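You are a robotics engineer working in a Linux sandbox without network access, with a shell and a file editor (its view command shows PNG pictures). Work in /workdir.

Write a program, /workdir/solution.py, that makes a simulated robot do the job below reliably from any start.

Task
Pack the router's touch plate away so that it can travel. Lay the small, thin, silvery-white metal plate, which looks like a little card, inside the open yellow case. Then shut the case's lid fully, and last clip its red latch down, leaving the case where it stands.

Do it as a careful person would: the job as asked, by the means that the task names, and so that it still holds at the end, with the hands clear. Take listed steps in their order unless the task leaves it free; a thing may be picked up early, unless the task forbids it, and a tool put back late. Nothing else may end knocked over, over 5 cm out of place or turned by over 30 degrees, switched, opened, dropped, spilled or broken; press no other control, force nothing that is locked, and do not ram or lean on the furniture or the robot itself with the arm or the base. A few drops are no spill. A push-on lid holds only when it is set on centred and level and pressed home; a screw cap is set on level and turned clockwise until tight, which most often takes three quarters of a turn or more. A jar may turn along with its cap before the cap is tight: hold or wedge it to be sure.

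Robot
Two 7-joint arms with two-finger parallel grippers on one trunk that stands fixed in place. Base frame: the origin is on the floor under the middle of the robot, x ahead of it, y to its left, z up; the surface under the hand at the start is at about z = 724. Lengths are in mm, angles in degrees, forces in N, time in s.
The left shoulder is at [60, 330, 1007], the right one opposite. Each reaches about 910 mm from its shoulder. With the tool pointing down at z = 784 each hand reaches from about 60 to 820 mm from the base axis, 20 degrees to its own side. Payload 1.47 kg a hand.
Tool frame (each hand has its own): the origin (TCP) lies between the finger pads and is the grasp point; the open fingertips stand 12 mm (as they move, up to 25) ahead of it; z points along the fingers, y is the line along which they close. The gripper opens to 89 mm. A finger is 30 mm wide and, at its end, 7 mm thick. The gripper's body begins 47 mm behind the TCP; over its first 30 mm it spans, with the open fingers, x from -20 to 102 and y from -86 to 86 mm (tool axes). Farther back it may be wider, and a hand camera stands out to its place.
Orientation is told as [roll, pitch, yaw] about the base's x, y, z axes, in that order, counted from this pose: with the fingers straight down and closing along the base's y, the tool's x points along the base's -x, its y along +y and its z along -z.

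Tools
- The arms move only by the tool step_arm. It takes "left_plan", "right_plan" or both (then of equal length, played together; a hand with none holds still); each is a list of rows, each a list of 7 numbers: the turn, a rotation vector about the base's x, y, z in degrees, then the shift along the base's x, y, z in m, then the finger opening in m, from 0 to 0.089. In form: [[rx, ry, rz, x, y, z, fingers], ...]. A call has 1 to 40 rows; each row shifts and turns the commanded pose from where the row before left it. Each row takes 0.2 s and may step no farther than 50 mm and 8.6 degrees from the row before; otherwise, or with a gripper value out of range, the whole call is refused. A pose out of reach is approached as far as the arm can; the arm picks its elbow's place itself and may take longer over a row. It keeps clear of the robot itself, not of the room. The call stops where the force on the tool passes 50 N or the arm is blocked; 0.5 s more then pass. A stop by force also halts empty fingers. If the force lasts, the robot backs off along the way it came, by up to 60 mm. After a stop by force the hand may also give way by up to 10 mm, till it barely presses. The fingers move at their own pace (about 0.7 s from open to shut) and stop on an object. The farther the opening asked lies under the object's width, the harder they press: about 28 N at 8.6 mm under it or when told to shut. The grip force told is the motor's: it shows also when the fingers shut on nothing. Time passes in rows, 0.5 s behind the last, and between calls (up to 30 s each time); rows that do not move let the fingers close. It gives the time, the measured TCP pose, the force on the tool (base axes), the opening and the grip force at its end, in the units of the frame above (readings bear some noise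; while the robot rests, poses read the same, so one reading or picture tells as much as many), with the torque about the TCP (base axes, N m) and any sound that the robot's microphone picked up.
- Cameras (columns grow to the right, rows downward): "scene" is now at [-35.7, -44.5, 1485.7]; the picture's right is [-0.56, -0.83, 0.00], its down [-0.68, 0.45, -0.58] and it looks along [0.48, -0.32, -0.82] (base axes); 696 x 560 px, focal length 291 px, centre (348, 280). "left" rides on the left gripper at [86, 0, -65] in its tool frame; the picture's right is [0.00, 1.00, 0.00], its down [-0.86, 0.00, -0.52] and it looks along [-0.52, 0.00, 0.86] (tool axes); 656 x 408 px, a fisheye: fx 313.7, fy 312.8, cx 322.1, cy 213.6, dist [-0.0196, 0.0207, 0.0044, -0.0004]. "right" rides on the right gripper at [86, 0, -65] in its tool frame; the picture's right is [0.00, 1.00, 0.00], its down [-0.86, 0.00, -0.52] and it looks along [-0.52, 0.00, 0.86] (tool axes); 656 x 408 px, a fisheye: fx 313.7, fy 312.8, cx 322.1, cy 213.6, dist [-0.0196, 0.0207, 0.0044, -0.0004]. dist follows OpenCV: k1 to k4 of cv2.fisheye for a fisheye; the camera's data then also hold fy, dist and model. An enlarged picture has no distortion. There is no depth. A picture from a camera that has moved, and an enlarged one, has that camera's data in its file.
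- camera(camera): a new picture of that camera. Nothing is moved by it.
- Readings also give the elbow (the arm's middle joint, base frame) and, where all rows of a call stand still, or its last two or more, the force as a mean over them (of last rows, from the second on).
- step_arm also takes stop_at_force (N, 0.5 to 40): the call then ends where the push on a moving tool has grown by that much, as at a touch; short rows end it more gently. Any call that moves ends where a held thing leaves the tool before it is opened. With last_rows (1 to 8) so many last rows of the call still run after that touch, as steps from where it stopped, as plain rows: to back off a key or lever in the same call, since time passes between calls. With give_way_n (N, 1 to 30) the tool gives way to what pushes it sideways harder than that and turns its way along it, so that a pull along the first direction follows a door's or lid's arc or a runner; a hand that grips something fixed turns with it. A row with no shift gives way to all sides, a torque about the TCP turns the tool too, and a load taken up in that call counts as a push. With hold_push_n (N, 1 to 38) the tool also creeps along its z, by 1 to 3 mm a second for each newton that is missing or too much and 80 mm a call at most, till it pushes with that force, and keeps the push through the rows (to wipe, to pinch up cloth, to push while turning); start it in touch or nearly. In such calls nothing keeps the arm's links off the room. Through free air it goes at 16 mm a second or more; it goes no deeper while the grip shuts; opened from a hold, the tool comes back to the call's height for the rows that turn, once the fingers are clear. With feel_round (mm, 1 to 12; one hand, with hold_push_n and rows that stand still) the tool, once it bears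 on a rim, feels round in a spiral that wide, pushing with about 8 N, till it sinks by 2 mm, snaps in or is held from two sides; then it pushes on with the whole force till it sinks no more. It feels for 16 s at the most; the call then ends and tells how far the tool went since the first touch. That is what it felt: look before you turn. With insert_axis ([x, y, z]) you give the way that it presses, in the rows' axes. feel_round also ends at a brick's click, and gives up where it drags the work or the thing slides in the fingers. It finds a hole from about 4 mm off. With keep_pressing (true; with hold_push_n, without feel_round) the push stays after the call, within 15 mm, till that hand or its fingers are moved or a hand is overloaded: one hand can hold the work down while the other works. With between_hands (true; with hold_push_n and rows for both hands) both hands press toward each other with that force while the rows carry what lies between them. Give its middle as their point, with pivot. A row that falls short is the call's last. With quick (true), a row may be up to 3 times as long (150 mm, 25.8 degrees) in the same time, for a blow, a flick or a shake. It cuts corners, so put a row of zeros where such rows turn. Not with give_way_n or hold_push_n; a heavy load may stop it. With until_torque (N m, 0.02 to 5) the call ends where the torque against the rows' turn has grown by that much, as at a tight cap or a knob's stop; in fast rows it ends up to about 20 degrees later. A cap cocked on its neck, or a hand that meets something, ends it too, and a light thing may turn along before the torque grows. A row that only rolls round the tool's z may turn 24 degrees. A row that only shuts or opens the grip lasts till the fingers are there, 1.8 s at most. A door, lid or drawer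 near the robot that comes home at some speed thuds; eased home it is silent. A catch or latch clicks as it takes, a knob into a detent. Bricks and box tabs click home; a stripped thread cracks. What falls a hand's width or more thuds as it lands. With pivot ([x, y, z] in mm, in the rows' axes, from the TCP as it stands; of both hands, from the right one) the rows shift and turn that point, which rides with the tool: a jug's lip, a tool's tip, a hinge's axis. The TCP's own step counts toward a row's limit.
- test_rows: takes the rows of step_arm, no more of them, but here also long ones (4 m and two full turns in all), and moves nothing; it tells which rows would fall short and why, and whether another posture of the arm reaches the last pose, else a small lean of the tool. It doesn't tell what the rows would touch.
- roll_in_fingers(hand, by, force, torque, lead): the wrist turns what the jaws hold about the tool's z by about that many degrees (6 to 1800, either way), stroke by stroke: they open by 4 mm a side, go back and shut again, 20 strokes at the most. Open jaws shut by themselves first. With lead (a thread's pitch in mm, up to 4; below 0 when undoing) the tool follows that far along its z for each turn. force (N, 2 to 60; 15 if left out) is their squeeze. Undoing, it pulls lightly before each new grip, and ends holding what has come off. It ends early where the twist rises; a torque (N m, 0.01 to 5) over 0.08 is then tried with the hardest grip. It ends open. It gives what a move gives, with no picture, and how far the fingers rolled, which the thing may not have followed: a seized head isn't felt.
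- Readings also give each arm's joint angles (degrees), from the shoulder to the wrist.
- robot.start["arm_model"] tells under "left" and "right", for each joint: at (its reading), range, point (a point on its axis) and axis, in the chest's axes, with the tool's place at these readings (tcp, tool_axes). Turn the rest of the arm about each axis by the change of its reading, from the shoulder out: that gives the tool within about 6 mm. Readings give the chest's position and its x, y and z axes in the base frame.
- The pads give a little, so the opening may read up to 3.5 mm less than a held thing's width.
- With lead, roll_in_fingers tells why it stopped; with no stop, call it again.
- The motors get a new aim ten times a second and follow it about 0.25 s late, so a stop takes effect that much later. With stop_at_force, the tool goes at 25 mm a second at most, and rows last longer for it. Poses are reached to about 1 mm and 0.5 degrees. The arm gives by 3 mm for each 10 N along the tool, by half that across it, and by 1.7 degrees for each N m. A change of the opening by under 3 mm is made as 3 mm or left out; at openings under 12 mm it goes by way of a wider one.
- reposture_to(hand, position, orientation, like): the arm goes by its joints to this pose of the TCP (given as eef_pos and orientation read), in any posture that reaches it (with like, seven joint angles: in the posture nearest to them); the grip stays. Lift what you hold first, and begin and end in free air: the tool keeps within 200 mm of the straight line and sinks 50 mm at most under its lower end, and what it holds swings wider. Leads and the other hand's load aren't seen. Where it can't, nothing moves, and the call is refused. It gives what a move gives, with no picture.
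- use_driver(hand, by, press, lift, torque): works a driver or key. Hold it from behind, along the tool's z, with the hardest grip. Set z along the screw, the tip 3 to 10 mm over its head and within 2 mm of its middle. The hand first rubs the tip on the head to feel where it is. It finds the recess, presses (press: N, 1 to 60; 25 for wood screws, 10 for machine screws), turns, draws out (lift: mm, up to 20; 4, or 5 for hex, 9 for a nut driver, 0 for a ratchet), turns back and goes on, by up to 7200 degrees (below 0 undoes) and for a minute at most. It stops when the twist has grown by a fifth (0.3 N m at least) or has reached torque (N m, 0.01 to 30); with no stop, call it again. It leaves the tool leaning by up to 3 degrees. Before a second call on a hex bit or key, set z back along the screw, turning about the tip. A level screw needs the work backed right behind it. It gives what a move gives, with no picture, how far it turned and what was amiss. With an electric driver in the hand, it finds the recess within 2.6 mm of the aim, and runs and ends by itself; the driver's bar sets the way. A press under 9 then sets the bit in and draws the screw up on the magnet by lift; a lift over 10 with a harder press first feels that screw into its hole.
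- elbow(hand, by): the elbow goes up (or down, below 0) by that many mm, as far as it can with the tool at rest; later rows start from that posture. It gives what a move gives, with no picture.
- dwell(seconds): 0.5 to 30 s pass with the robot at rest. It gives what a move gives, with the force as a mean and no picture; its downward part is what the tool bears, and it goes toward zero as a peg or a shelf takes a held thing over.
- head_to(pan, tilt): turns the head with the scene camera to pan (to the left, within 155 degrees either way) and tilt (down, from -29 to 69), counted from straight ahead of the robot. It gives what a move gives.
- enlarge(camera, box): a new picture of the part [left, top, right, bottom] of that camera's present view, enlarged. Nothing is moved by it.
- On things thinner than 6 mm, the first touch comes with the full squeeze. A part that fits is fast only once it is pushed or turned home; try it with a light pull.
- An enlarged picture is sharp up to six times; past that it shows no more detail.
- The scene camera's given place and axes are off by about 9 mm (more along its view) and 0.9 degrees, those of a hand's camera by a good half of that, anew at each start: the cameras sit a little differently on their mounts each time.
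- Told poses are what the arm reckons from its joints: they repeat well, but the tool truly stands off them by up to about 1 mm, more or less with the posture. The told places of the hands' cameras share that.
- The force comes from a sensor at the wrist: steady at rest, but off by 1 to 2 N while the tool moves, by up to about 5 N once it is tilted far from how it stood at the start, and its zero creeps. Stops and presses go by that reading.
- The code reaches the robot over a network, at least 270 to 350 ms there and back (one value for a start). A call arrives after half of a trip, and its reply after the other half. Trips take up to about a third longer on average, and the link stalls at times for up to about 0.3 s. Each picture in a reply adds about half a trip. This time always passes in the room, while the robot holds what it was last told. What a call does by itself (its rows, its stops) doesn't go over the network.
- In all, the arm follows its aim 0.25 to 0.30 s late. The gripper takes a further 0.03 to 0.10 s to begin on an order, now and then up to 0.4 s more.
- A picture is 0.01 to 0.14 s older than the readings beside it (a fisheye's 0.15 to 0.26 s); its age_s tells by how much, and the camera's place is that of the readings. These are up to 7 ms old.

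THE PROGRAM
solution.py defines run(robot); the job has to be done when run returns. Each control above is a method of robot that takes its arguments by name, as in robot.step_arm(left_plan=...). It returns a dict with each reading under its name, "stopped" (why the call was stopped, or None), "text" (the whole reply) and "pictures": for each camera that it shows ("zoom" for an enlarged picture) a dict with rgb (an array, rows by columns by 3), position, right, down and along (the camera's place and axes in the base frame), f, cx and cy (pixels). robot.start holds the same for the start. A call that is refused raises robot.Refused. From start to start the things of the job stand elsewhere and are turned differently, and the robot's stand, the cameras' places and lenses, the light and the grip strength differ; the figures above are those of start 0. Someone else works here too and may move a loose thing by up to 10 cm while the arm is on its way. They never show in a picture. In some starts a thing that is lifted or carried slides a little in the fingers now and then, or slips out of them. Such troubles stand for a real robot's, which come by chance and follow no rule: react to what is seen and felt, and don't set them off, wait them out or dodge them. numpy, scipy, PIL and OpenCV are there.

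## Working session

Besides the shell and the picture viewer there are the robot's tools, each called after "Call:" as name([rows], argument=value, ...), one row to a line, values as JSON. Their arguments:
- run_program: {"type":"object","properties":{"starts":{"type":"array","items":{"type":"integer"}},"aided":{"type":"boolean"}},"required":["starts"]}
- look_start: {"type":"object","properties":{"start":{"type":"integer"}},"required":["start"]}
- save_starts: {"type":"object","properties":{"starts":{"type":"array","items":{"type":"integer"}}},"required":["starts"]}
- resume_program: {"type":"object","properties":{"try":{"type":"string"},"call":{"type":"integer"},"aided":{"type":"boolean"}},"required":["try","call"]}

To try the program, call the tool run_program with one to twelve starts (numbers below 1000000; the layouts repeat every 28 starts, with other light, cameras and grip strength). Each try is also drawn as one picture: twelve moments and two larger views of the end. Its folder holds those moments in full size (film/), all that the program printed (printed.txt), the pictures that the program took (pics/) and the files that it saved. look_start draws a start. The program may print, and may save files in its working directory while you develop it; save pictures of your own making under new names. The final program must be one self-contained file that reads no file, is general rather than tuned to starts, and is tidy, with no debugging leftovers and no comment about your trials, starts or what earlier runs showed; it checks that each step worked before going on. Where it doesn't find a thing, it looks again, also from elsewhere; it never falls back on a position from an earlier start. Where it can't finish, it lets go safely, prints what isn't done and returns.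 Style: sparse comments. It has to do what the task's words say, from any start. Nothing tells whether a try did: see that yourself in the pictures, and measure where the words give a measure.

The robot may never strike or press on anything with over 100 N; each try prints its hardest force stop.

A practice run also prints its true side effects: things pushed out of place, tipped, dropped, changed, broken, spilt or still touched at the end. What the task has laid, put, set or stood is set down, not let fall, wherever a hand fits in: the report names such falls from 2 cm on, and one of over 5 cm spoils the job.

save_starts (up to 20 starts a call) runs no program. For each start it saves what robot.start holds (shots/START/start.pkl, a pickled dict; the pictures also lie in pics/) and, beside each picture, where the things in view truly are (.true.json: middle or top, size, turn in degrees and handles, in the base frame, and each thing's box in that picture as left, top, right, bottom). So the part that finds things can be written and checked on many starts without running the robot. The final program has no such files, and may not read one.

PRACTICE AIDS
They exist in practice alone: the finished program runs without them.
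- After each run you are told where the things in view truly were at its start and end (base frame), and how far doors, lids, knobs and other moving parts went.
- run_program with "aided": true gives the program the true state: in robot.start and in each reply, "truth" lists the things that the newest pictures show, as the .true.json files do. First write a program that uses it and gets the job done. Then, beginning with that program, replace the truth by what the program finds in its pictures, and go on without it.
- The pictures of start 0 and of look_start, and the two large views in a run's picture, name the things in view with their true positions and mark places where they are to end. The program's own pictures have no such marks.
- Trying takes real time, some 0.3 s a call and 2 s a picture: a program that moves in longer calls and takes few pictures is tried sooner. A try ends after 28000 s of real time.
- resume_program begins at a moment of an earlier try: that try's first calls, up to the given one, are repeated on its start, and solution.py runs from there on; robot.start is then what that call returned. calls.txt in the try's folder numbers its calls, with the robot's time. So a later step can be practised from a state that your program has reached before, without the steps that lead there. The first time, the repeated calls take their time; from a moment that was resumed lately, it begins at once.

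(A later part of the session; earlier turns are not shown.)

```bash
cd /workdir; ls; ls runs | tail -5; wc runs/016_start0/printed.txt; cut -c1-200 runs/016_start0/printed.txt | head -220
```

```text
build.sh
dev
mont.py
pics
runs
shots
show.sh
solution.py
start0
summ.py
tmp
010_start0
011_start0
012_start0
015_start0
016_start0
  260  6991 39230 runs/016_start0/printed.txt
 LOOK True [ 392.8 -252.1  156.7  105.5  723. ] sd [2.7 2.3 0.4 0.7] sup [ 86. 180. 136.] err [-1.2 -0.1 -0.3  0.5] 1.8s
   t=7 repo l p=[215.7, 485.4, 1073.9] F=[0.1, -0.2, -0.1] w=88.9 J=[-45, -51, 0, 139, 0, 92, 75]   | case [394.0, -252.0, 728.0] 157.0 tilt 0 lid 105.0 latch 80.0
   t=8 step l p=[215.7, 485.4, 1073.9] F=[0.0, -0.3, 0.0] w=88.9 J=[-45, -51, 0, 139, 0, 92, 75]   | case [394.0, -252.0, 728.0] 157.0 tilt 0 lid 105.0 latch 80.0
   t=11 repo r p=[215.2, -485.8, 1073.4] F=[0.1, 0.2, -0.1] w=88.9 J=[-46, -51, 0, 139, 0, 92, 75]   | case [394.0, -252.0, 728.0] 157.0 tilt 0 lid 105.0 latch 80.0
   t=12 step r p=[215.3, -485.7, 1073.9] F=[0.0, 0.1, 0.1] w=88.9 J=[-46, -51, 0, 139, 0, 92, 75]   | case [394.0, -252.0, 728.0] 157.0 tilt 0 lid 105.0 latch 80.0
 LOOK True [ 394.2 -252.9  157.1  105.3  722.8] sd [1.2 1.1 0.3 0.5] sup [ 87.  32. 147.] err [ 0.2 -0.9  0.1  0.3] 2.7s
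 PLATES [(0.93, [393.1, -34.6], 38), (0.08, [687.0, 330.0], 168), (0.07, [687.0, 392.0], 176)] ([392.0, -34.0, 725.0], 38.0)
 PLANS 3 [(16.3, 'l', (0,)), (16.9, 'r', (180,)), (17.0, 'l', (180,))]
   t=33 repo l p=[208.4, 167.0, 1074.4] F=[-0.1, 0.2, 0.4] w=88.9 J=[48, -51, 0, 139, 0, 92, -94]   | case [394.0, -252.0, 728.0] 157.0 tilt 0 lid 105.0 latch 80.0
   t=37 step l p=[393.6, -34.9, 856.3] F=[0.4, 0.1, 0.5] w=44.1 J=[46, 13, 2, 120, 0, 47, -95]   | case [394.0, -252.0, 728.0] 157.0 tilt 0 lid 105.0 latch 80.0
 TOOK left (0,) J [48, 13, 0, 121, 0, 47, -95]
 LOOK True [ 394.3 -252.8  157.1  105.1  722.9] sd [1.1 0.9 0.2 0.5] sup [ 90.  60. 146.] err [ 0.3 -0.8  0.1  0.1] 2.2s
 PLATES [(1.16, [393.1, -34.7], 40), (0.13, [525.8, 44.8], 97), (0.12, [528.1, 2.9], 172)] ([392.0, -34.0, 725.0], 38.0)
   t=46 step l p=[393.9, -34.0, 791.3] F=[0.2, 0.2, 0.3] w=44.1 J=[48, 20, -1, 123, 0, 37, -93]   | case [394.0, -252.0, 728.0] 157.0 tilt 0 lid 105.0 latch 80.0
 LOOK True [ 394.8 -252.8  157.   105.1  722.9] sd [1.  0.9 0.2 0.5] sup [ 89.  38. 143.] err [ 0.8 -0.8 -0.   0.1] 2.1s
 PLATES [(0.82, [394.6, -34.7], 40), (0.15, [517.6, 43.3], 104), (0.14, [531.1, 1.3], 176)] ([392.0, -34.0, 725.0], 38.0)
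   t=52 step l p=[393.6, -34.8, 761.1] F=[0.2, 0.1, 0.1] w=44.1 J=[48, 24, 0, 123, 0, 33, -93]   | case [394.0, -252.0, 728.0] 157.0 tilt 0 lid 105.0 latch 80.0
   t=54 step l p=[395.0, -35.3, 754.4] F=[0.7, 0.4, 0.4] w=44.1 J=[48, 25, 0, 123, 0, 32, -92]   | case [394.0, -252.0, 728.0] 157.0 tilt 0 lid 105.0 latch 80.0
   t=56 step l p=[395.2, -35.2, 747.5] F=[0.1, 0.1, 0.7] w=44.1 J=[47, 26, 0, 123, 0, 31, -92] stopped in row 9 (left hand): the force on the tool changed by as much as was asked; the commanded pose n
   t=58 step l p=[395.1, -34.9, 748.7] F=[-0.2, 0.3, 0.3] w=44.1 J=[47, 26, 0, 123, 0, 31, -92]   | case [394.0, -252.0, 728.0] 157.0 tilt 0 lid 105.0 latch 80.0
   t=59 step l p=[395.5, -35.3, 751.9] F=[-0.3, 0.0, 4.1] w=12.9 J=[47, 26, 0, 123, 0, 32, -92]   | case [394.0, -252.0, 728.0] 157.0 tilt 0 lid 105.0 latch 80.0
   t=61 step l p=[395.3, -35.2, 751.9] F=[-0.2, -0.2, 0.0] w=44.1 J=[47, 26, 0, 123, 0, 32, -92]   | case [394.0, -252.0, 728.0] 157.0 tilt 0 lid 105.0 latch 80.0
stow_plate: the fingers missed the plate
   t=63 step l p=[394.9, -34.4, 819.7] F=[0.1, 0.0, -0.2] w=44.1 J=[47, 17, 1, 122, 0, 41, -92]   | case [394.0, -252.0, 728.0] 157.0 tilt 0 lid 105.0 latch 80.0
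   t=68 step l p=[210.0, 167.7, 1073.4] F=[-0.1, 0.1, 0.0] w=44.1 J=[47, -51, 0, 139, 0, 92, -93]   | case [394.0, -252.0, 728.0] 157.0 tilt 0 lid 105.0 latch 80.0
   t=72 repo l p=[215.3, 486.0, 1073.7] F=[0.0, -0.2, 0.0] w=44.1 J=[-45, -51, 0, 139, 0, 92, 75]   | case [394.0, -252.0, 728.0] 157.0 tilt 0 lid 105.0 latch 80.0
   t=74 step l p=[215.4, 485.3, 1073.9] F=[-0.2, 0.1, -0.3] w=88.9 J=[-45, -51, 0, 139, 0, 92, 75]   | case [394.0, -252.0, 728.0] 157.0 tilt 0 lid 105.0 latch 80.0
 LOOK True [ 394.6 -252.9  157.   105.   722.9] sd [1.  0.9 0.2 0.5] sup [ 90.  31. 146.] err [ 0.6 -0.9  0.  -0. ] 2.5s
 PLATES [(0.91, [395.7, -38.2], 40), (0.05, [691.0, 332.0], 160), (0.04, [737.0, -464.0], 92)] ([394.0, -37.0, 725.0], 39.0)
 PLANS 3 [(16.3, 'l', (0,)), (16.9, 'r', (180,)), (17.0, 'l', (180,))]
   t=94 repo l p=[208.1, 167.6, 1074.1] F=[0.3, 0.3, 0.2] w=88.9 J=[48, -51, 0, 139, 0, 92, -92]   | case [394.0, -252.0, 728.0] 157.0 tilt 0 lid 105.0 latch 80.0
   t=99 step l p=[396.4, -38.3, 856.3] F=[0.3, 0.0, 0.2] w=43.8 J=[46, 14, 1, 119, 0, 47, -93]   | case [394.0, -252.0, 728.0] 157.0 tilt 0 lid 105.0 latch 80.0
 TOOK left (0,) J [48, 13, 0, 120, 0, 47, -92]
 LOOK True [ 394.6 -253.3  157.1  104.9  722.9] sd [1.  0.8 0.2 0.4] sup [ 91.  62. 147.] err [ 0.6 -1.3  0.1 -0.1] 1.9s
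 PLATES [(1.25, [395.8, -36.7], 40), (0.16, [529.2, 0.8], 176), (0.12, [533.7, 32.3], 8)] ([394.0, -37.0, 725.0], 39.0)
   t=107 step l p=[396.4, -37.7, 791.0] F=[0.3, -0.1, 0.1] w=43.8 J=[46, 21, 2, 122, 0, 38, -92]   | case [394.0, -252.0, 728.0] 157.0 tilt 0 lid 105.0 latch 80.0
 LOOK True [ 395.  -253.   157.   104.9  722.8] sd [0.9 0.8 0.2 0.4] sup [ 90.  39. 146.] err [ 1.  -1.  -0.  -0.1] 3.4s
 PLATES [(0.83, [397.3, -36.7], 40), (0.15, [529.3, 0.8], 176), (0.09, [520.3, 39.8], 104)] ([394.0, -37.0, 725.0], 39.0)
   t=116 step l p=[396.9, -35.6, 762.3] F=[0.0, 0.4, 0.1] w=43.8 J=[48, 24, 0, 123, 0, 33, -92]   | case [394.0, -252.0, 728.0] 157.0 tilt 0 lid 105.0 latch 80.0
   t=117 step l p=[397.1, -37.3, 753.0] F=[-0.1, 0.0, 0.2] w=43.8 J=[48, 26, 0, 122, 0, 32, -92]   | case [394.0, -252.0, 728.0] 157.0 tilt 0 lid 105.0 latch 80.0
   t=120 step l p=[397.2, -37.7, 747.6] F=[0.3, 0.1, 0.3] w=43.8 J=[48, 27, 0, 122, 0, 32, -92] stopped in row 9 (left hand): the force on the tool changed by as much as was asked; the commanded pose 
   t=121 step l p=[397.3, -37.7, 748.8] F=[0.2, 0.0, 0.2] w=43.8 J=[48, 26, 0, 122, 0, 32, -92]   | case [394.0, -252.0, 728.0] 157.0 tilt 0 lid 105.0 latch 80.0
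   t=123 step l p=[398.3, -38.0, 751.9] F=[0.6, -0.5, 3.7] w=12.2 J=[47, 26, 0, 122, 0, 32, -92]   | case [394.0, -252.0, 728.0] 157.0 tilt 0 lid 105.0 latch 80.0
   t=124 step l p=[396.9, -37.2, 749.4] F=[-0.2, -0.1, 0.9] w=43.8 J=[47, 26, 0, 122, 0, 32, -92]   | case [394.0, -252.0, 728.0] 157.0 tilt 0 lid 105.0 latch 80.0
stow_plate: the fingers missed the plate
   t=126 step l p=[397.1, -36.8, 819.4] F=[0.0, 0.1, -0.6] w=43.8 J=[46, 17, 1, 121, 0, 41, -92]   | case [394.0, -252.0, 728.0] 157.0 tilt 0 lid 105.0 latch 80.0
   t=131 step l p=[209.6, 167.5, 1074.1] F=[0.2, -0.4, -0.3] w=43.8 J=[47, -51, 0, 139, 0, 92, -93]   | case [394.0, -252.0, 728.0] 157.0 tilt 0 lid 105.0 latch 80.0
   t=135 repo l p=[215.4, 485.5, 1074.0] F=[0.1, 0.2, -0.3] w=43.8 J=[-46, -51, 0, 139, 0, 92, 75]   | case [394.0, -252.0, 728.0] 157.0 tilt 0 lid 105.0 latch 80.0
   t=137 step l p=[215.4, 485.4, 1073.9] F=[0.1, 0.3, -0.4] w=88.9 J=[-46, -51, 0, 139, 0, 92, 75]   | case [394.0, -252.0, 728.0] 157.0 tilt 0 lid 105.0 latch 80.0
 LOOK True [ 394.9 -253.1  157.   104.9  722.8] sd [0.9 0.8 0.2 0.4] sup [ 90.  32. 147.] err [ 0.9 -1.1 -0.  -0.1] 1.7s
 PLATES [(0.92, [391.0, -31.3], 43), (0.06, [691.0, 330.0], 168), (0.05, [737.0, -464.0], 92)] ([389.0, -31.0, 725.0], 41.0)
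 PLANS 3 [(16.2, 'l', (0,)), (16.8, 'r', (180,)), (16.8, 'l', (180,))]
   t=157 repo l p=[208.5, 167.9, 1073.9] F=[0.1, 0.3, -0.2] w=88.9 J=[48, -51, 0, 139, 0, 92, -90]   | case [394.0, -252.0, 728.0] 157.0 tilt 0 lid 105.0 latch 80.0
   t=161 step l p=[392.0, -31.6, 856.4] F=[0.8, -0.5, -0.4] w=44.1 J=[46, 12, 2, 121, 0, 47, -89]   | case [394.0, -252.0, 728.0] 157.0 tilt 0 lid 105.0 latch 80.0
 TOOK left (0,) J [47, 12, 0, 122, 0, 47, -90]
 LOOK True [ 394.8 -253.5  157.1  104.9  722.8] sd [0.9 0.8 0.2 0.4] sup [ 91.  46. 146.] err [ 0.8 -1.5  0.1 -0.1] 2.6s
 PLATES [(1.26, [391.1, -31.3], 40), (0.13, [527.5, 0.2], 176), (0.08, [519.8, 44.1], 102)] ([389.0, -31.0, 725.0], 41.0)
   t=171 step l p=[390.1, -30.7, 791.2] F=[0.2, 0.4, 0.2] w=44.1 J=[45, 19, 2, 124, -1, 37, -92]   | case [394.0, -252.0, 728.0] 157.0 tilt 0 lid 105.0 latch 80.0
 LOOK True [ 395.2 -253.2  157.   104.9  722.8] sd [0.9 0.8 0.2 0.4] sup [ 91.  39. 147.] err [ 1.2 -1.2 -0.  -0.1] 3.0s
 PLATES [(0.85, [392.6, -31.4], 40), (0.15, [517.3, 43.7], 104), (0.14, [527.6, 0.2], 176)] ([389.0, -31.0, 725.0], 41.0)
   t=179 step l p=[392.3, -31.8, 761.2] F=[0.2, 0.0, 0.0] w=44.1 J=[47, 23, 0, 124, 0, 32, -92]   | case [394.0, -252.0, 728.0] 157.0 tilt 0 lid 105.0 latch 80.0
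   t=180 step l p=[393.2, -31.8, 754.1] F=[0.3, 0.2, -0.2] w=44.1 J=[47, 25, 0, 124, 0, 32, -92]   | case [394.0, -252.0, 728.0] 157.0 tilt 0 lid 105.0 latch 80.0
   t=182 step l p=[393.0, -31.9, 747.5] F=[0.0, 0.0, 0.2] w=44.1 J=[47, 26, 0, 124, 0, 31, -92] stopped in row 8 (left hand): the force on the tool changed by as much as was asked; the commanded pose 
   t=184 step l p=[392.9, -31.6, 749.8] F=[0.3, 0.0, -0.4] w=44.1 J=[47, 25, 0, 124, 0, 31, -92]   | case [394.0, -252.0, 728.0] 157.0 tilt 0 lid 105.0 latch 80.0
   t=186 step l p=[393.7, -32.7, 751.8] F=[0.0, 0.4, 5.9] w=13.3 J=[47, 25, 1, 124, 0, 31, -92]   | case [394.0, -252.0, 728.0] 157.0 tilt 0 lid 105.0 latch 80.0
   t=188 step l p=[393.4, -32.4, 752.0] F=[0.2, 0.1, -0.1] w=43.8 J=[47, 25, 1, 124, 0, 31, -92]   | case [394.0, -252.0, 728.0] 157.0 tilt 0 lid 105.0 latch 80.0
stow_plate: the fingers missed the plate
   t=190 step l p=[393.1, -31.5, 819.2] F=[0.1, 0.1, -0.2] w=43.8 J=[46, 16, 2, 123, -1, 41, -92]   | case [394.0, -252.0, 728.0] 157.0 tilt 0 lid 105.0 latch 80.0
   t=194 step l p=[208.4, 167.7, 1073.2] F=[0.3, -0.1, -0.1] w=43.8 J=[46, -51, 0, 139, 0, 92, -93]   | case [394.0, -252.0, 728.0] 157.0 tilt 0 lid 105.0 latch 80.0
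   t=198 repo l p=[215.4, 485.3, 1073.9] F=[-0.1, -0.1, -0.2] w=43.8 J=[-46, -51, 0, 139, 0, 92, 74]   | case [394.0, -252.0, 728.0] 157.0 tilt 0 lid 105.0 latch 80.0
   t=200 step l p=[215.5, 485.5, 1074.0] F=[0.1, -0.4, -0.2] w=88.5 J=[-46, -51, 0, 139, 0, 92, 74]   | case [394.0, -252.0, 728.0] 157.0 tilt 0 lid 105.0 latch 80.0
 LOOK True [ 395.1 -253.3  157.   104.9  722.8] sd [0.9 0.8 0.2 0.4] sup [ 92.  30. 148.] err [ 1.1 -1.3 -0.  -0.1] 2.4s
 PLATES [(0.92, [393.7, -33.3], 40), (0.07, [691.0, 332.0], 160), (0.04, [691.0, 392.0], 176)] ([391.0, -32.0, 725.0], 41.0)
 PLANS 3 [(16.4, 'l', (0,)), (16.9, 'r', (180,)), (16.9, 'l', (180,))]
   t=223 repo l p=[208.4, 168.1, 1073.9] F=[-0.1, -0.2, -0.5] w=88.5 J=[48, -51, 0, 139, 0, 92, -92]   | case [394.0, -252.0, 728.0] 157.0 tilt 0 lid 105.0 latch 80.0
   t=228 step l p=[393.6, -33.0, 857.0] F=[-0.1, -0.2, 0.0] w=44.4 J=[46, 12, 2, 121, -1, 47, -92]   | case [394.0, -252.0, 728.0] 157.0 tilt 0 lid 105.0 latch 80.0
 TOOK left (0,) J [47, 13, 0, 121, 0, 47, -93]
 LOOK True [ 395.  -253.6  157.   104.9  722.8] sd [0.9 0.7 0.2 0.4] sup [ 91.  54. 148.] err [ 1.  -1.6  0.  -0.1] 3.5s
 PLATES [(1.18, [393.7, -33.3], 40), (0.15, [527.2, 1.2], 176), (0.12, [526.4, 45.6], 97)] ([391.0, -32.0, 725.0], 41.0)
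   t=238 step l p=[393.0, -32.9, 790.0] F=[0.0, 0.1, 0.1] w=44.4 J=[48, 20, 0, 123, 0, 37, -92]   | case [394.0, -252.0, 728.0] 157.0 tilt 0 lid 105.0 latch 80.0
 LOOK True [ 395.3 -253.3  157.   104.9  722.8] sd [0.9 0.7 0.2 0.4] sup [ 90.  38. 147.] err [ 1.3 -1.3 -0.  -0.1] 3.4s
 PLATES [(0.8, [393.7, -33.3], 40), (0.17, [518.2, 43.2], 92), (0.14, [530.2, -0.3], 176)] ([391.0, -32.0, 725.0], 41.0)
   t=247 step l p=[394.6, -33.3, 762.1] F=[0.1, -0.1, 0.0] w=44.4 J=[47, 24, 1, 123, 0, 33, -93]   | case [394.0, -252.0, 728.0] 157.0 tilt 0 lid 105.0 latch 80.0
   t=248 step l p=[393.1, -33.8, 753.2] F=[0.4, -0.2, 0.1] w=44.4 J=[47, 25, 0, 123, 0, 32, -92]   | case [394.0, -252.0, 728.0] 157.0 tilt 0 lid 105.0 latch 80.0
   t=251 step l p=[393.7, -34.2, 747.4] F=[0.1, -0.4, 0.4] w=44.4 J=[47, 26, 0, 123, 0, 31, -92] stopped in row 9 (left hand): the force on the tool changed by as much as was asked; the commanded pose
   t=252 step l p=[394.1, -33.0, 749.6] F=[0.1, 0.1, -0.5] w=44.4 J=[47, 26, 0, 123, 0, 31, -92]   | case [394.0, -252.0, 728.0] 157.0 tilt 0 lid 105.0 latch 80.0
   t=254 step l p=[394.1, -35.0, 752.0] F=[0.2, -0.2, 4.5] w=13.3 J=[47, 25, 0, 123, 0, 32, -92]   | case [394.0, -252.0, 728.0] 157.0 tilt 0 lid 105.0 latch 80.0
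   t=256 step l p=[394.0, -34.9, 752.1] F=[0.3, -0.4, -0.4] w=43.0 J=[47, 25, 0, 123, 0, 32, -92]   | case [394.0, -252.0, 728.0] 157.0 tilt 0 lid 105.0 latch 80.0
stow_plate: the fingers missed the plate
   t=258 step l p=[393.4, -33.4, 819.2] F=[0.3, -0.6, 0.2] w=43.0 J=[46, 16, 1, 122, -1, 41, -92]   | case [394.0, -252.0, 728.0] 157.0 tilt 0 lid 105.0 latch 80.0
   t=262 step l p=[209.4, 167.9, 1073.6] F=[0.1, -0.8, -0.5] w=43.0 J=[47, -51, 0, 139, 0, 92, -93]   | case [394.0, -252.0, 728.0] 157.0 tilt 0 lid 105.0 latch 80.0
   t=266 repo l p=[215.3, 486.0, 1073.8] F=[0.3, -0.2, -0.4] w=43.0 J=[-46, -51, 0, 139, 0, 92, 74]   | case [394.0, -252.0, 728.0] 157.0 tilt 0 lid 105.0 latch 80.0
   t=268 step l p=[215.4, 485.8, 1073.8] F=[0.3, 0.0, -0.3] w=88.9 J=[-46, -51, 0, 139, 0, 92, 74]   | case [394.0, -252.0, 728.0] 157.0 tilt 0 lid 105.0 latch 80.0
 LOOK True [ 395.2 -253.4  157.   104.9  722.8] sd [0.8 0.8 0.2 0.4] sup [ 92.  29. 148.] err [ 1.2 -1.4 -0.  -0.1] 3.0s
 PLATES [(0.92, [396.4, -36.0], 42), (0.06, [681.0, -486.0], 168), (0.05, [573.0, -34.0], 164)] ([394.0, -35.0, 725.0], 41.0)
 PLANS 3 [(16.4, 'l', (0,)), (16.8, 'r', (180,)), (16.9, 'l', (180,))]
   t=293 repo l p=[208.7, 167.6, 1074.1] F=[-0.3, 0.1, -0.3] w=88.9 J=[48, -51, 0, 139, 0, 92, -90]   | case [394.0, -252.0, 728.0] 157.0 tilt 0 lid 105.0 latch 80.0
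   t=297 step l p=[397.0, -36.1, 856.4] F=[-0.5, -0.3, 0.2] w=43.8 J=[46, 13, 2, 120, 0, 47, -90]   | case [394.0, -252.0, 728.0] 157.0 tilt 0 lid 105.0 latch 80.0
 TOOK left (0,) J [47, 13, 0, 120, 0, 47, -90]
 LOOK True [ 395.2 -253.7  157.   104.9  722.8] sd [0.8 0.7 0.2 0.4] sup [ 91.  57. 147.] err [ 1.2 -1.7  0.  -0.1] 3.4s
 PLATES [(1.26, [396.5, -36.1], 40), (0.16, [529.9, 1.5], 176), (0.13, [533.0, 28.1], -2)] ([394.0, -35.0, 725.0], 41.0)
   t=308 step l p=[397.0, -35.9, 791.9] F=[0.2, -0.2, -0.3] w=43.8 J=[47, 20, 0, 122, 0, 37, -92]   | case [394.0, -252.0, 728.0] 157.0 tilt 0 lid 105.0 latch 80.0
 LOOK True [ 395.4 -253.5  157.   104.9  722.8] sd [0.8 0.7 0.2 0.4] sup [ 91.  39. 146.] err [ 1.4 -1.5 -0.  -0.1] 3.0s
 PLATES [(0.83, [396.5, -34.6], 40), (0.15, [530.0, -0.1], 176), (0.11, [521.0, 41.9], 104)] ([394.0, -35.0, 725.0], 41.0)
   t=316 step l p=[396.5, -34.8, 761.6] F=[0.1, -0.2, 0.4] w=43.8 J=[46, 24, 1, 122, 0, 33, -92]   | case [394.0, -252.0, 728.0] 157.0 tilt 0 lid 105.0 latch 80.0
   t=317 step l p=[396.2, -34.7, 753.4] F=[0.6, -0.4, 0.3] w=43.8 J=[47, 25, 0, 123, -1, 32, -92]   | case [394.0, -252.0, 728.0] 157.0 tilt 0 lid 105.0 latch 80.0
   t=320 step l p=[396.5, -34.6, 747.8] F=[-0.2, 0.1, 0.6] w=43.8 J=[47, 26, 1, 122, -1, 32, -92] stopped in row 9 (left hand): the force on the tool changed by as much as was asked; the commanded pos
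< truncated lines 126-137 >
...] w=88.5 J=[27, -51, 1, 139, 1, 92, 27]   | case [394.0, -252.0, 728.0] 157.0 tilt 0 lid 105.0 latch 80.0
   t=359 step l p=[430.6, 130.5, 1074.2] F=[-0.2, -0.2, -0.1] w=88.5 J=[26, -11, 2, 111, 1, 80, 28]   | case [394.0, -252.0, 728.0] 157.0 tilt 0 lid 105.0 latch 80.0
 LOOK True [ 394.8 -254.3  157.   104.8  723.2] sd [0.6 0.6 0.2 0.4] sup [ 92. 106. 146.] err [ 0.8 -2.3  0.  -0.2] 3.0s
   t=364 step l p=[429.8, 130.9, 1074.2] F=[0.0, -0.2, 0.0] w=88.5 J=[26, -12, 2, 112, 1, 80, 28]   | case [394.0, -252.0, 728.0] 157.0 tilt 0 lid 105.0 latch 80.0
   t=367 step l p=[253.3, 225.4, 1074.0] F=[0.5, 0.0, -0.2] w=88.5 J=[26, -52, 1, 139, 1, 92, 27]   | case [394.0, -252.0, 728.0] 157.0 tilt 0 lid 105.0 latch 80.0
   t=370 repo l p=[215.0, 486.1, 1073.9] F=[0.0, -0.2, -0.1] w=88.5 J=[-45, -51, 0, 139, 0, 92, 75]   | case [394.0, -252.0, 728.0] 157.0 tilt 0 lid 105.0 latch 80.0
   t=371 step l p=[215.5, 485.8, 1074.0] F=[0.0, -0.2, -0.3] w=88.5 J=[-45, -51, 0, 139, 0, 92, 75]   | case [394.0, -252.0, 728.0] 157.0 tilt 0 lid 105.0 latch 80.0
 PLATES [(0.74, [396.3, -39.4], 40), (0.05, [565.0, 24.0], 12), (0.04, [463.0, -370.0], 16)] ([395.0, -37.0, 725.0], 40.0)
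   t=382 head   | case [394.0, -252.0, 728.0] 157.0 tilt 0 lid 105.0 latch 80.0
   t=385 repo r p=[253.6, -225.2, 1074.3] F=[0.1, -0.2, -0.3] w=88.9 J=[27, -51, 1, 139, 1, 92, 27]   | case [394.0, -252.0, 728.0] 157.0 tilt 0 lid 105.0 latch 80.0
   t=388 step r p=[429.5, -130.1, 1073.7] F=[0.1, -0.3, -0.4] w=88.9 J=[26, -12, 2, 112, 1, 80, 28]   | case [394.0, -252.0, 728.0] 157.0 tilt 0 lid 105.0 latch 80.0
 LOOK True [ 392.5 -248.9  157.5  104.9  723.1] sd [0.7 0.7 0.3 0.3] sup [ 99.  22. 188.] err [-1.5  3.1  0.5 -0.1] 2.0s
   t=393 step r p=[429.5, -130.2, 1073.7] F=[0.2, -0.2, -0.3] w=88.9 J=[26, -12, 2, 112, 1, 80, 28]   | case [394.0, -252.0, 728.0] 157.0 tilt 0 lid 105.0 latch 80.0
   t=396 step r p=[252.9, -225.4, 1073.9] F=[0.1, -0.1, -0.5] w=88.9 J=[27, -51, 1, 139, 1, 92, 28]   | case [394.0, -252.0, 728.0] 157.0 tilt 0 lid 105.0 latch 80.0
   t=398 repo r p=[215.3, -486.2, 1073.7] F=[0.2, 0.0, -0.4] w=88.9 J=[-45, -51, 0, 139, 0, 92, 75]   | case [394.0, -252.0, 728.0] 157.0 tilt 0 lid 105.0 latch 80.0
   t=400 step r p=[215.6, -485.8, 1073.8] F=[0.3, 0.1, -0.5] w=88.9 J=[-45, -51, 0, 139, 0, 92, 75]   | case [394.0, -252.0, 728.0] 157.0 tilt 0 lid 105.0 latch 80.0
 PLATES [(0.94, [395.4, -35.3], 41), (0.07, [689.0, 332.0], 168), (0.06, [543.0, 542.0], 100)] ([395.0, -37.0, 725.0], 40.0)
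   t=412 head   | case [394.0, -252.0, 728.0] 157.0 tilt 0 lid 105.0 latch 80.0
   t=416 repo l p=[253.9, 225.2, 1074.2] F=[0.3, -0.3, 0.5] w=88.5 J=[29, -51, 0, 139, 0, 92, -61]   | case [394.0, -252.0, 728.0] 157.0 tilt 0 lid 105.0 latch 80.0
   t=418 step l p=[430.5, 130.1, 1073.8] F=[0.2, -0.8, 0.1] w=88.5 J=[29, -11, -1, 111, 0, 80, -61]   | case [394.0, -252.0, 728.0] 157.0 tilt 0 lid 105.0 latch 80.0
 LOOK True [ 394.8 -253.9  157.   104.7  723.2] sd [0.8 0.8 0.5 0.8] sup [ 93.   0. 147.] err [ 0.8 -1.9  0.  -0.3] 3.3s
   t=424 step l p=[430.1, 130.4, 1073.5] F=[0.2, -0.3, 0.1] w=88.5 J=[29, -11, -1, 112, 0, 80, -61]   | case [394.0, -252.0, 728.0] 157.0 tilt 0 lid 105.0 latch 80.0
   t=426 step l p=[252.8, 225.7, 1074.6] F=[-0.2, -0.3, 0.7] w=88.5 J=[29, -52, 0, 139, 0, 92, -61]   | case [394.0, -252.0, 728.0] 157.0 tilt 0 lid 105.0 latch 80.0
   t=430 repo l p=[215.9, 485.9, 1074.1] F=[0.0, -0.4, -0.2] w=88.5 J=[-46, -51, 0, 139, 0, 92, 74]   | case [394.0, -252.0, 728.0] 157.0 tilt 0 lid 105.0 latch 80.0
   t=431 step l p=[216.1, 485.7, 1074.1] F=[0.0, -0.3, -0.3] w=88.5 J=[-46, -51, 0, 139, 0, 92, 74]   | case [394.0, -252.0, 728.0] 157.0 tilt 0 lid 105.0 latch 80.0
 PLATES [(0.7, [397.0, -39.0], 44), (0.06, [761.0, -488.0], 172), (0.05, [679.0, -486.0], 168)] ([395.0, -37.0, 725.0], 40.0)
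   t=443 head   | case [394.0, -252.0, 728.0] 157.0 tilt 0 lid 105.0 latch 80.0
   t=446 repo r p=[253.4, -225.6, 1074.4] F=[0.4, -0.4, -0.2] w=88.9 J=[29, -51, -1, 139, 0, 92, -61]   | case [394.0, -252.0, 728.0] 157.0 tilt 0 lid 105.0 latch 80.0
   t=449 step r p=[430.1, -129.2, 1073.2] F=[0.0, -0.1, -0.4] w=88.9 J=[29, -11, -1, 111, 0, 80, -61]   | case [394.0, -252.0, 728.0] 157.0 tilt 0 lid 105.0 latch 80.0
 LOOK True [ 392.7 -252.4  157.   104.6  723. ] sd [0.4 0.4 0.3 0.4] sup [100.  24. 191.] err [-1.3 -0.4  0.  -0.4] 3.1s
   t=454 step r p=[429.7, -129.3, 1073.2] F=[0.4, -0.3, -0.3] w=88.9 J=[29, -11, -1, 112, 0, 80, -61]   | case [394.0, -252.0, 728.0] 157.0 tilt 0 lid 105.0 latch 80.0
   t=457 step r p=[253.1, -225.4, 1074.0] F=[0.5, -0.3, -0.5] w=88.9 J=[29, -52, 0, 139, 0, 92, -61]   | case [394.0, -252.0, 728.0] 157.0 tilt 0 lid 105.0 latch 80.0
   t=461 repo r p=[214.9, -485.7, 1074.0] F=[0.6, -0.1, -0.4] w=88.9 J=[-46, -51, 0, 139, 0, 92, 75]   | case [394.0, -252.0, 728.0] 157.0 tilt 0 lid 105.0 latch 80.0
   t=462 step r p=[215.2, -485.5, 1074.0] F=[0.5, -0.1, -0.3] w=88.9 J=[-46, -51, 0, 139, 0, 92, 74]   | case [394.0, -252.0, 728.0] 157.0 tilt 0 lid 105.0 latch 80.0
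 PLATES [(0.92, [393.7, -37.7], 41), (0.09, [557.0, -12.0], 80), (0.07, [579.0, -10.0], 88)] ([395.0, -37.0, 725.0], 40.0)
   t=474 head   | case [394.0, -252.0, 728.0] 157.0 tilt 0 lid 105.0 latch 80.0
   t=476 repo l p=[253.5, 225.3, 1074.5] F=[0.1, -0.2, -0.1] w=88.5 J=[25, -51, 2, 139, 1, 92, 117]   | case [394.0, -252.0, 728.0] 157.0 tilt 0 lid 105.0 latch 80.0
   t=479 step l p=[430.1, 129.9, 1073.7] F=[-0.1, -0.2, 0.4] w=88.5 J=[23, -11, 5, 111, 1, 80, 118]   | case [394.0, -252.0, 728.0] 157.0 tilt 0 lid 105.0 latch 80.0
 LOOK True [ 393.  -252.5  157.   104.7  723. ] sd [0.4 0.4 0.2 0.3] sup [ 93. 124. 145.] err [-1.  -0.5  0.  -0.3] 2.5s
   t=484 step l p=[429.6, 130.1, 1073.1] F=[0.0, 0.2, -0.1] w=88.5 J=[23, -11, 5, 112, 1, 80, 118]   | case [394.0, -252.0, 728.0] 157.0 tilt 0 lid 105.0 latch 80.0
   t=486 step l p=[254.2, 225.5, 1072.4] F=[0.3, -0.2, -0.1] w=88.5 J=[25, -51, 2, 140, 2, 92, 116]   | case [394.0, -252.0, 728.0] 157.0 tilt 0 lid 105.0 latch 80.0
   t=489 repo l p=[215.2, 486.2, 1073.8] F=[0.1, -0.2, -0.2] w=88.5 J=[-45, -51, 0, 139, 0, 92, 75]   | case [394.0, -252.0, 728.0] 157.0 tilt 0 lid 105.0 latch 80.0
   t=490 step l p=[215.7, 485.8, 1073.8] F=[0.3, -0.2, -0.2] w=88.5 J=[-45, -51, 0, 139, 0, 92, 75]   | case [394.0, -252.0, 728.0] 157.0 tilt 0 lid 105.0 latch 80.0
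 PLATES [(0.98, [395.4, -36.4], 40), (0.06, [679.0, -486.0], 168), (0.06, [435.0, -454.0], 92)] ([395.0, -37.0, 725.0], 40.0)
 PLANS 3 [(16.2, 'l', (0,)), (16.8, 'r', (180,)), (16.9, 'l', (180,))]
   t=512 repo l p=[208.6, 167.6, 1074.2] F=[0.6, 0.0, 0.0] w=88.5 J=[49, -51, 0, 139, -1, 92, -92]   | case [394.0, -252.0, 728.0] 157.0 tilt 0 lid 105.0 latch 80.0
   t=517 step l p=[395.7, -36.1, 857.0] F=[0.2, -0.2, 0.1] w=43.8 J=[46, 13, 1, 120, 0, 47, -93]   | case [394.0, -252.0, 728.0] 157.0 tilt 0 lid 105.0 latch 80.0
 TOOK left (0,) J [48, 13, 0, 120, 0, 47, -92]
 LOOK True [ 393.2 -252.9  157.1  104.6  723.1] sd [0.4 0.3 0.2 0.3] sup [ 91.  58. 146.] err [-0.8 -0.9  0.1 -0.4] 4.2s
 PLATES [(1.22, [395.4, -37.9], 40), (0.24, [531.8, 28.4], -2), (0.11, [528.9, 1.1], 176)] ([395.0, -37.0, 725.0], 40.0)
   t=527 step l p=[395.3, -37.1, 790.9] F=[0.4, -0.3, -0.1] w=43.8 J=[46, 21, 1, 122, -1, 38, -91]   | case [394.0, -252.0, 728.0] 157.0 tilt 0 lid 105.0 latch 80.0
 LOOK True [ 393.5 -252.4  157.   104.6  723.2] sd [0.4 0.4 0.2 0.4] sup [ 94.  38. 144.] err [-0.5 -0.4 -0.  -0.4] 5.8s
 PLATES [(0.76, [396.9, -37.8], 40), (0.1, [528.9, -0.4], 176), (0.1, [531.9, 25.1], 168)] ([395.0, -37.0, 725.0], 40.0)
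   t=537 step l p=[397.3, -37.9, 761.8] F=[0.3, -0.2, 0.2] w=43.8 J=[46, 25, 2, 122, -1, 33, -92]   | case [394.0, -252.0, 728.0] 157.0 tilt 0 lid 105.0 latch 80.0
   t=538 step l p=[397.3, -38.8, 754.0] F=[0.4, -0.1, 0.1] w=43.8 J=[48, 26, 0, 122, 0, 32, -93]   | case [394.0, -252.0, 728.0] 157.0 tilt 0 lid 105.0 latch 80.0
   t=540 step l p=[397.0, -38.5, 747.4] F=[0.1, -0.1, 0.2] w=43.8 J=[48, 26, 0, 122, 0, 32, -93] stopped in row 8 (left hand): the force on the tool changed by as much as was asked; the commanded pose
   t=542 step l p=[397.2, -38.5, 749.8] F=[0.5, 0.0, 0.2] w=43.8 J=[48, 26, 0, 122, 0, 32, -93]   | case [394.0, -252.0, 728.0] 157.0 tilt 0 lid 105.0 latch 80.0
   t=543 step l p=[396.8, -38.6, 749.3] F=[0.4, -0.5, 0.3] w=24.8 J=[48, 26, 0, 122, 0, 32, -93]   | case [394.0, -252.0, 728.0] 157.0 tilt 0 lid 105.0 latch 80.0
   t=546 step l p=[396.8, -38.0, 834.1] F=[0.2, -0.9, -0.2] w=24.8 J=[47, 16, 1, 120, 0, 44, -93]   | case [394.0, -252.0, 728.0] 157.0 tilt 0 lid 105.0 latch 80.0
 LOOK True [ 393.3 -252.8  157.   104.6  723.2] sd [0.4 0.4 0.2 0.4] sup [ 94.  44. 147.] err [-0.7 -0.8  0.  -0.4] 2.9s
   t=554 step l p=[334.6, -96.0, 832.5] F=[0.3, 0.1, -0.2] w=24.8 J=[53, 17, 4, 119, -2, 44, -82]   | case [394.0, -252.0, 728.0] 157.0 tilt 0 lid 105.0 latch 80.0
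   t=557 step l p=[373.4, -244.7, 834.1] F=[0.0, -0.1, 0.0] w=24.8 J=[55, 44, 9, 75, -8, 61, -107]   | case [394.0, -252.0, 728.0] 157.0 tilt 0 lid 105.0 latch 80.0
 LOOK True [ 392.8 -253.   157.2  104.7  723.3] sd [0.3 0.4 0.1 0.4] sup [ 22. 239. 121.] err [-1.2 -1.   0.2 -0.3] 2.8s
   t=565 step l p=[372.5, -244.1, 758.9] F=[0.2, -0.5, -0.1] w=24.8 J=[55, 51, 9, 77, -9, 53, -107]   | case [394.0, -252.0, 728.0] 157.0 tilt 0 lid 105.0 latch 80.0
   t=568 step l p=[372.2, -244.8, 753.1] F=[0.3, -0.3, 0.3] w=24.8 J=[55, 52, 9, 77, -9, 52, -107] stopped in row 9 (left hand): the force on the tool changed by as much as was asked; the commanded po
   t=570 step l p=[372.2, -244.8, 753.1] F=[0.1, -0.4, -0.1] w=36.0 J=[55, 52, 9, 77, -9, 52, -107]   | case [394.0, -252.0, 728.0] 157.0 tilt 0 lid 105.0 latch 80.0
   t=572 step l p=[371.9, -243.6, 883.0] F=[0.1, -0.4, 0.1] w=36.0 J=[54, 42, 11, 72, -8, 67, -107]   | case [394.0, -252.0, 728.0] 157.0 tilt 0 lid 105.0 latch 80.0
 LOOK True [ 392.8 -253.   157.3  104.6  723.3] sd [0.3 0.3 0.1 0.4] sup [ 37. 246. 144.] err [-1.2 -1.   0.3 -0.4] 2.9s
 PLATES [(0.85, [373.6, -245.2], 8), (0.01, [358.3, -361.0], 4)] ([372.0, -245.0, 729.0], 7.0)
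   t=579 step l p=[371.9, -244.4, 953.2] F=[0.3, -0.3, -0.3] w=36.0 J=[54, 40, 12, 63, -8, 78, -108]   | case [394.0, -252.0, 728.0] 157.0 tilt 0 lid 105.0 latch 80.0
   t=584 step l p=[164.8, 137.4, 1072.7] F=[-0.1, 0.1, -0.2] w=36.0 J=[52, -52, 6, 139, 4, 92, -118]   | case [394.0, -252.0, 728.0] 157.0 tilt 0 lid 105.0 latch 80.0
   t=589 repo l p=[215.3, 486.0, 1073.9] F=[0.5, -0.2, 0.0] w=36.0 J=[-46, -51, 0, 139, 0, 92, 75]   | case [394.0, -252.0, 728.0] 157.0 tilt 0 lid 105.0 latch 80.0
   t=590 step l p=[215.4, 485.9, 1073.9] F=[0.3, -0.1, 0.0] w=88.9 J=[-46, -51, 0, 139, 0, 92, 74]   | case [394.0, -252.0, 728.0] 157.0 tilt 0 lid 105.0 latch 80.0
 LOOK True [ 392.9 -252.8  157.3  104.6  723.4] sd [0.4 0.4 0.1 0.4] sup [ 93.  33. 146.] err [-1.1 -0.8  0.3 -0.4] 3.7s
 PLANS 12 [(7.7, 'r', (-1, 90, 15)), (7.7, 'r', (1, 270, 15)), (7.9, 'r', (1, 90, 15))]
   t=600 repo r p=[277.3, -298.6, 1074.0] F=[0.2, -0.3, -0.5] w=88.9 J=[8, -51, 0, 139, 0, 92, -62]   | case [394.0, -252.0, 728.0] 157.0 tilt 0 lid 105.0 latch 80.0
   t=603 step r p=[553.2, -258.2, 993.7] F=[0.3, -0.7, 0.2] w=62.6 J=[8, 22, 3, 81, -6, 96, -57]   | case [394.0, -252.0, 728.0] 157.0 tilt 0 lid 105.0 latch 80.0
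 TOOK right (-1, 90, 15) J [10, 23, 0, 81, -5, 96, -58]
 LOOK True [ 392.9 -252.9  157.4  104.4  723.2] sd [0.4 0.3 0.1 0.2] sup [ 92.  33. 214.] err [-1.1 -0.9  0.4 -0.6] 2.8s
   t=612 step r p=[530.8, -267.2, 927.3] F=[0.2, -0.2, -0.4] w=62.6 J=[8, 19, 3, 97, -6, 84, -57]   | case [394.0, -252.0, 728.0] 157.0 tilt 0 lid 105.0 latch 80.0
   t=613 step r p=[531.0, -267.1, 927.3] F=[1.0, -0.3, -0.5] w=35.7 J=[8, 19, 3, 97, -6, 84, -57]   | case [393.0, -252.0, 728.0] 157.0 tilt 0 lid 104.8 latch 80.0
   t=617 step r p=[453.4, -236.3, 936.1] F=[0.3, 0.0, -0.4] w=35.7 J=[14, -11, 9, 136, -25, 56, -27]   | case [390.0, -252.0, 728.0] 158.0 tilt 0 lid 73.8 latch 80.0
   t=619 step r p=[453.1, -236.2, 936.0] F=[0.3, -0.3, -0.4] w=62.3 J=[14, -11, 10, 136, -25, 56, -27]   | case [390.0, -252.0, 728.0] 157.0 tilt 0 lid 73.7 latch 80.0
   t=621 step r p=[441.5, -211.9, 1000.4] F=[0.4, -0.1, -0.5] w=62.3 J=[16, -15, 12, 129, -21, 68, -29]   | case [390.0, -252.0, 728.0] 157.0 tilt 0 lid 73.7 latch 80.0
   t=624 step r p=[269.7, -265.1, 1074.1] F=[0.8, -0.2, 0.1] w=62.3 J=[20, -51, -2, 139, -2, 92, -46]   | case [390.0, -252.0, 728.0] 157.0 tilt 0 lid 73.7 latch 80.0
   t=627 repo r p=[215.4, -485.7, 1074.0] F=[0.3, -0.2, -0.3] w=62.3 J=[-45, -51, 0, 139, 0, 92, 75]   | case [390.0, -252.0, 728.0] 157.0 tilt 0 lid 73.7 latch 80.0
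   t=628 step r p=[215.4, -485.6, 1074.0] F=[0.3, -0.1, -0.3] w=88.5 J=[-45, -51, 0, 139, 0, 92, 75]   | case [390.0, -252.0, 728.0] 157.0 tilt 0 lid 73.7 latch 80.0
 LOOK True [ 389.2 -252.7  157.6   74.4  723.2] sd [0.7 0.6 0.5 0.4] sup [ 78.  33. 161.] err [-0.8 -0.7  0.6  0.7] 2.4s
 LOOK True [ 389.2 -252.7  157.6   74.4  723.2] sd [0.5 0.5 0.4 0.3] sup [ 78.  34. 161.] err [-0.8 -0.7  0.6  0.7] 2.8s
 PLANS 23 [(11.8, 'r', (0, 40, 12)), (13.0, 'r', (0, 40, 24)), (13.6, 'r', (0, 50, 12))]
   t=640 repo r p=[279.3, -315.3, 1074.1] F=[0.2, -0.4, -0.3] w=88.5 J=[3, -51, 0, 139, 0, 92, 15]   | case [390.0, -252.0, 728.0] 157.0 tilt 0 lid 73.7 latch 80.0
   t=644 step r p=[537.9, -299.5, 965.9] F=[0.2, -0.2, -0.3] w=41.6 J=[2, 33, -1, 72, 5, 110, 13]   | case [390.0, -252.0, 728.0] 157.0 tilt 0 lid 73.7 latch 80.0
 TOOK right (0, 40, 12) J [1, 33, 0, 71, 5, 110, 13]
 LOOK True [ 389.2 -251.7  157.8   74.1  723.4] sd [0.5 0.4 0.3 0.3] sup [ 76.  33. 195.] err [-0.8  0.3  0.8  0.4] 4.7s
   t=652 step r p=[497.3, -293.9, 908.9] F=[0.1, -0.4, -0.2] w=41.6 J=[3, 26, -1, 92, 5, 96, 12]   | case [390.0, -252.0, 728.0] 157.0 tilt 0 lid 73.7 latch 80.0
   t=654 step r p=[497.5, -293.7, 908.9] F=[0.5, 0.1, -0.2] w=14.0 J=[3, 26, -1, 92, 5, 96, 13]   | case [389.0, -253.0, 728.0] 159.0 tilt 0 lid 74.3 latch 80.0
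   t=661 step r p=[361.6, -237.6, 857.9] F=[1.2, -2.0, 5.6] w=14.0 J=[0, -32, 38, 170, -45, 29, 92]  thud | case [388.0, -250.0, 728.0] 159.0 tilt 0 lid -0.0 latch 80.0
   t=664 step r p=[361.6, -237.7, 857.8] F=[0.5, -0.5, 0.0] w=42.3 J=[0, -32, 38, 170, -45, 29, 92]   | case [388.0, -250.0, 728.0] 159.0 tilt 0 lid -0.0 latch 80.0
   t=665 step r p=[322.3, -211.1, 909.0] F=[0.2, -0.3, -0.3] w=42.3 J=[21, -44, 32, 169, -28, 47, 83]   | case [388.0, -250.0, 728.0] 159.0 tilt 0 lid -0.0 latch 80.0
   t=668 step r p=[260.2, -239.4, 1074.6] F=[0.4, 0.0, 0.1] w=42.3 J=[30, -51, -4, 139, -3, 92, 45]   | case [388.0, -250.0, 728.0] 159.0 tilt 0 lid -0.0 latch 80.0
   t=671 repo r p=[215.2, -485.6, 1073.7] F=[0.3, -0.3, -0.2] w=42.3 J=[-45, -51, 0, 139, 0, 92, 75]   | case [388.0, -250.0, 728.0] 159.0 tilt 0 lid -0.0 latch 80.0
   t=672 step r p=[215.4, -485.3, 1073.7] F=[0.3, -0.2, -0.2] w=88.9 J=[-45, -51, 0, 139, 0, 92, 75]   | case [388.0, -250.0, 728.0] 159.0 tilt 0 lid -0.0 latch 80.0
```

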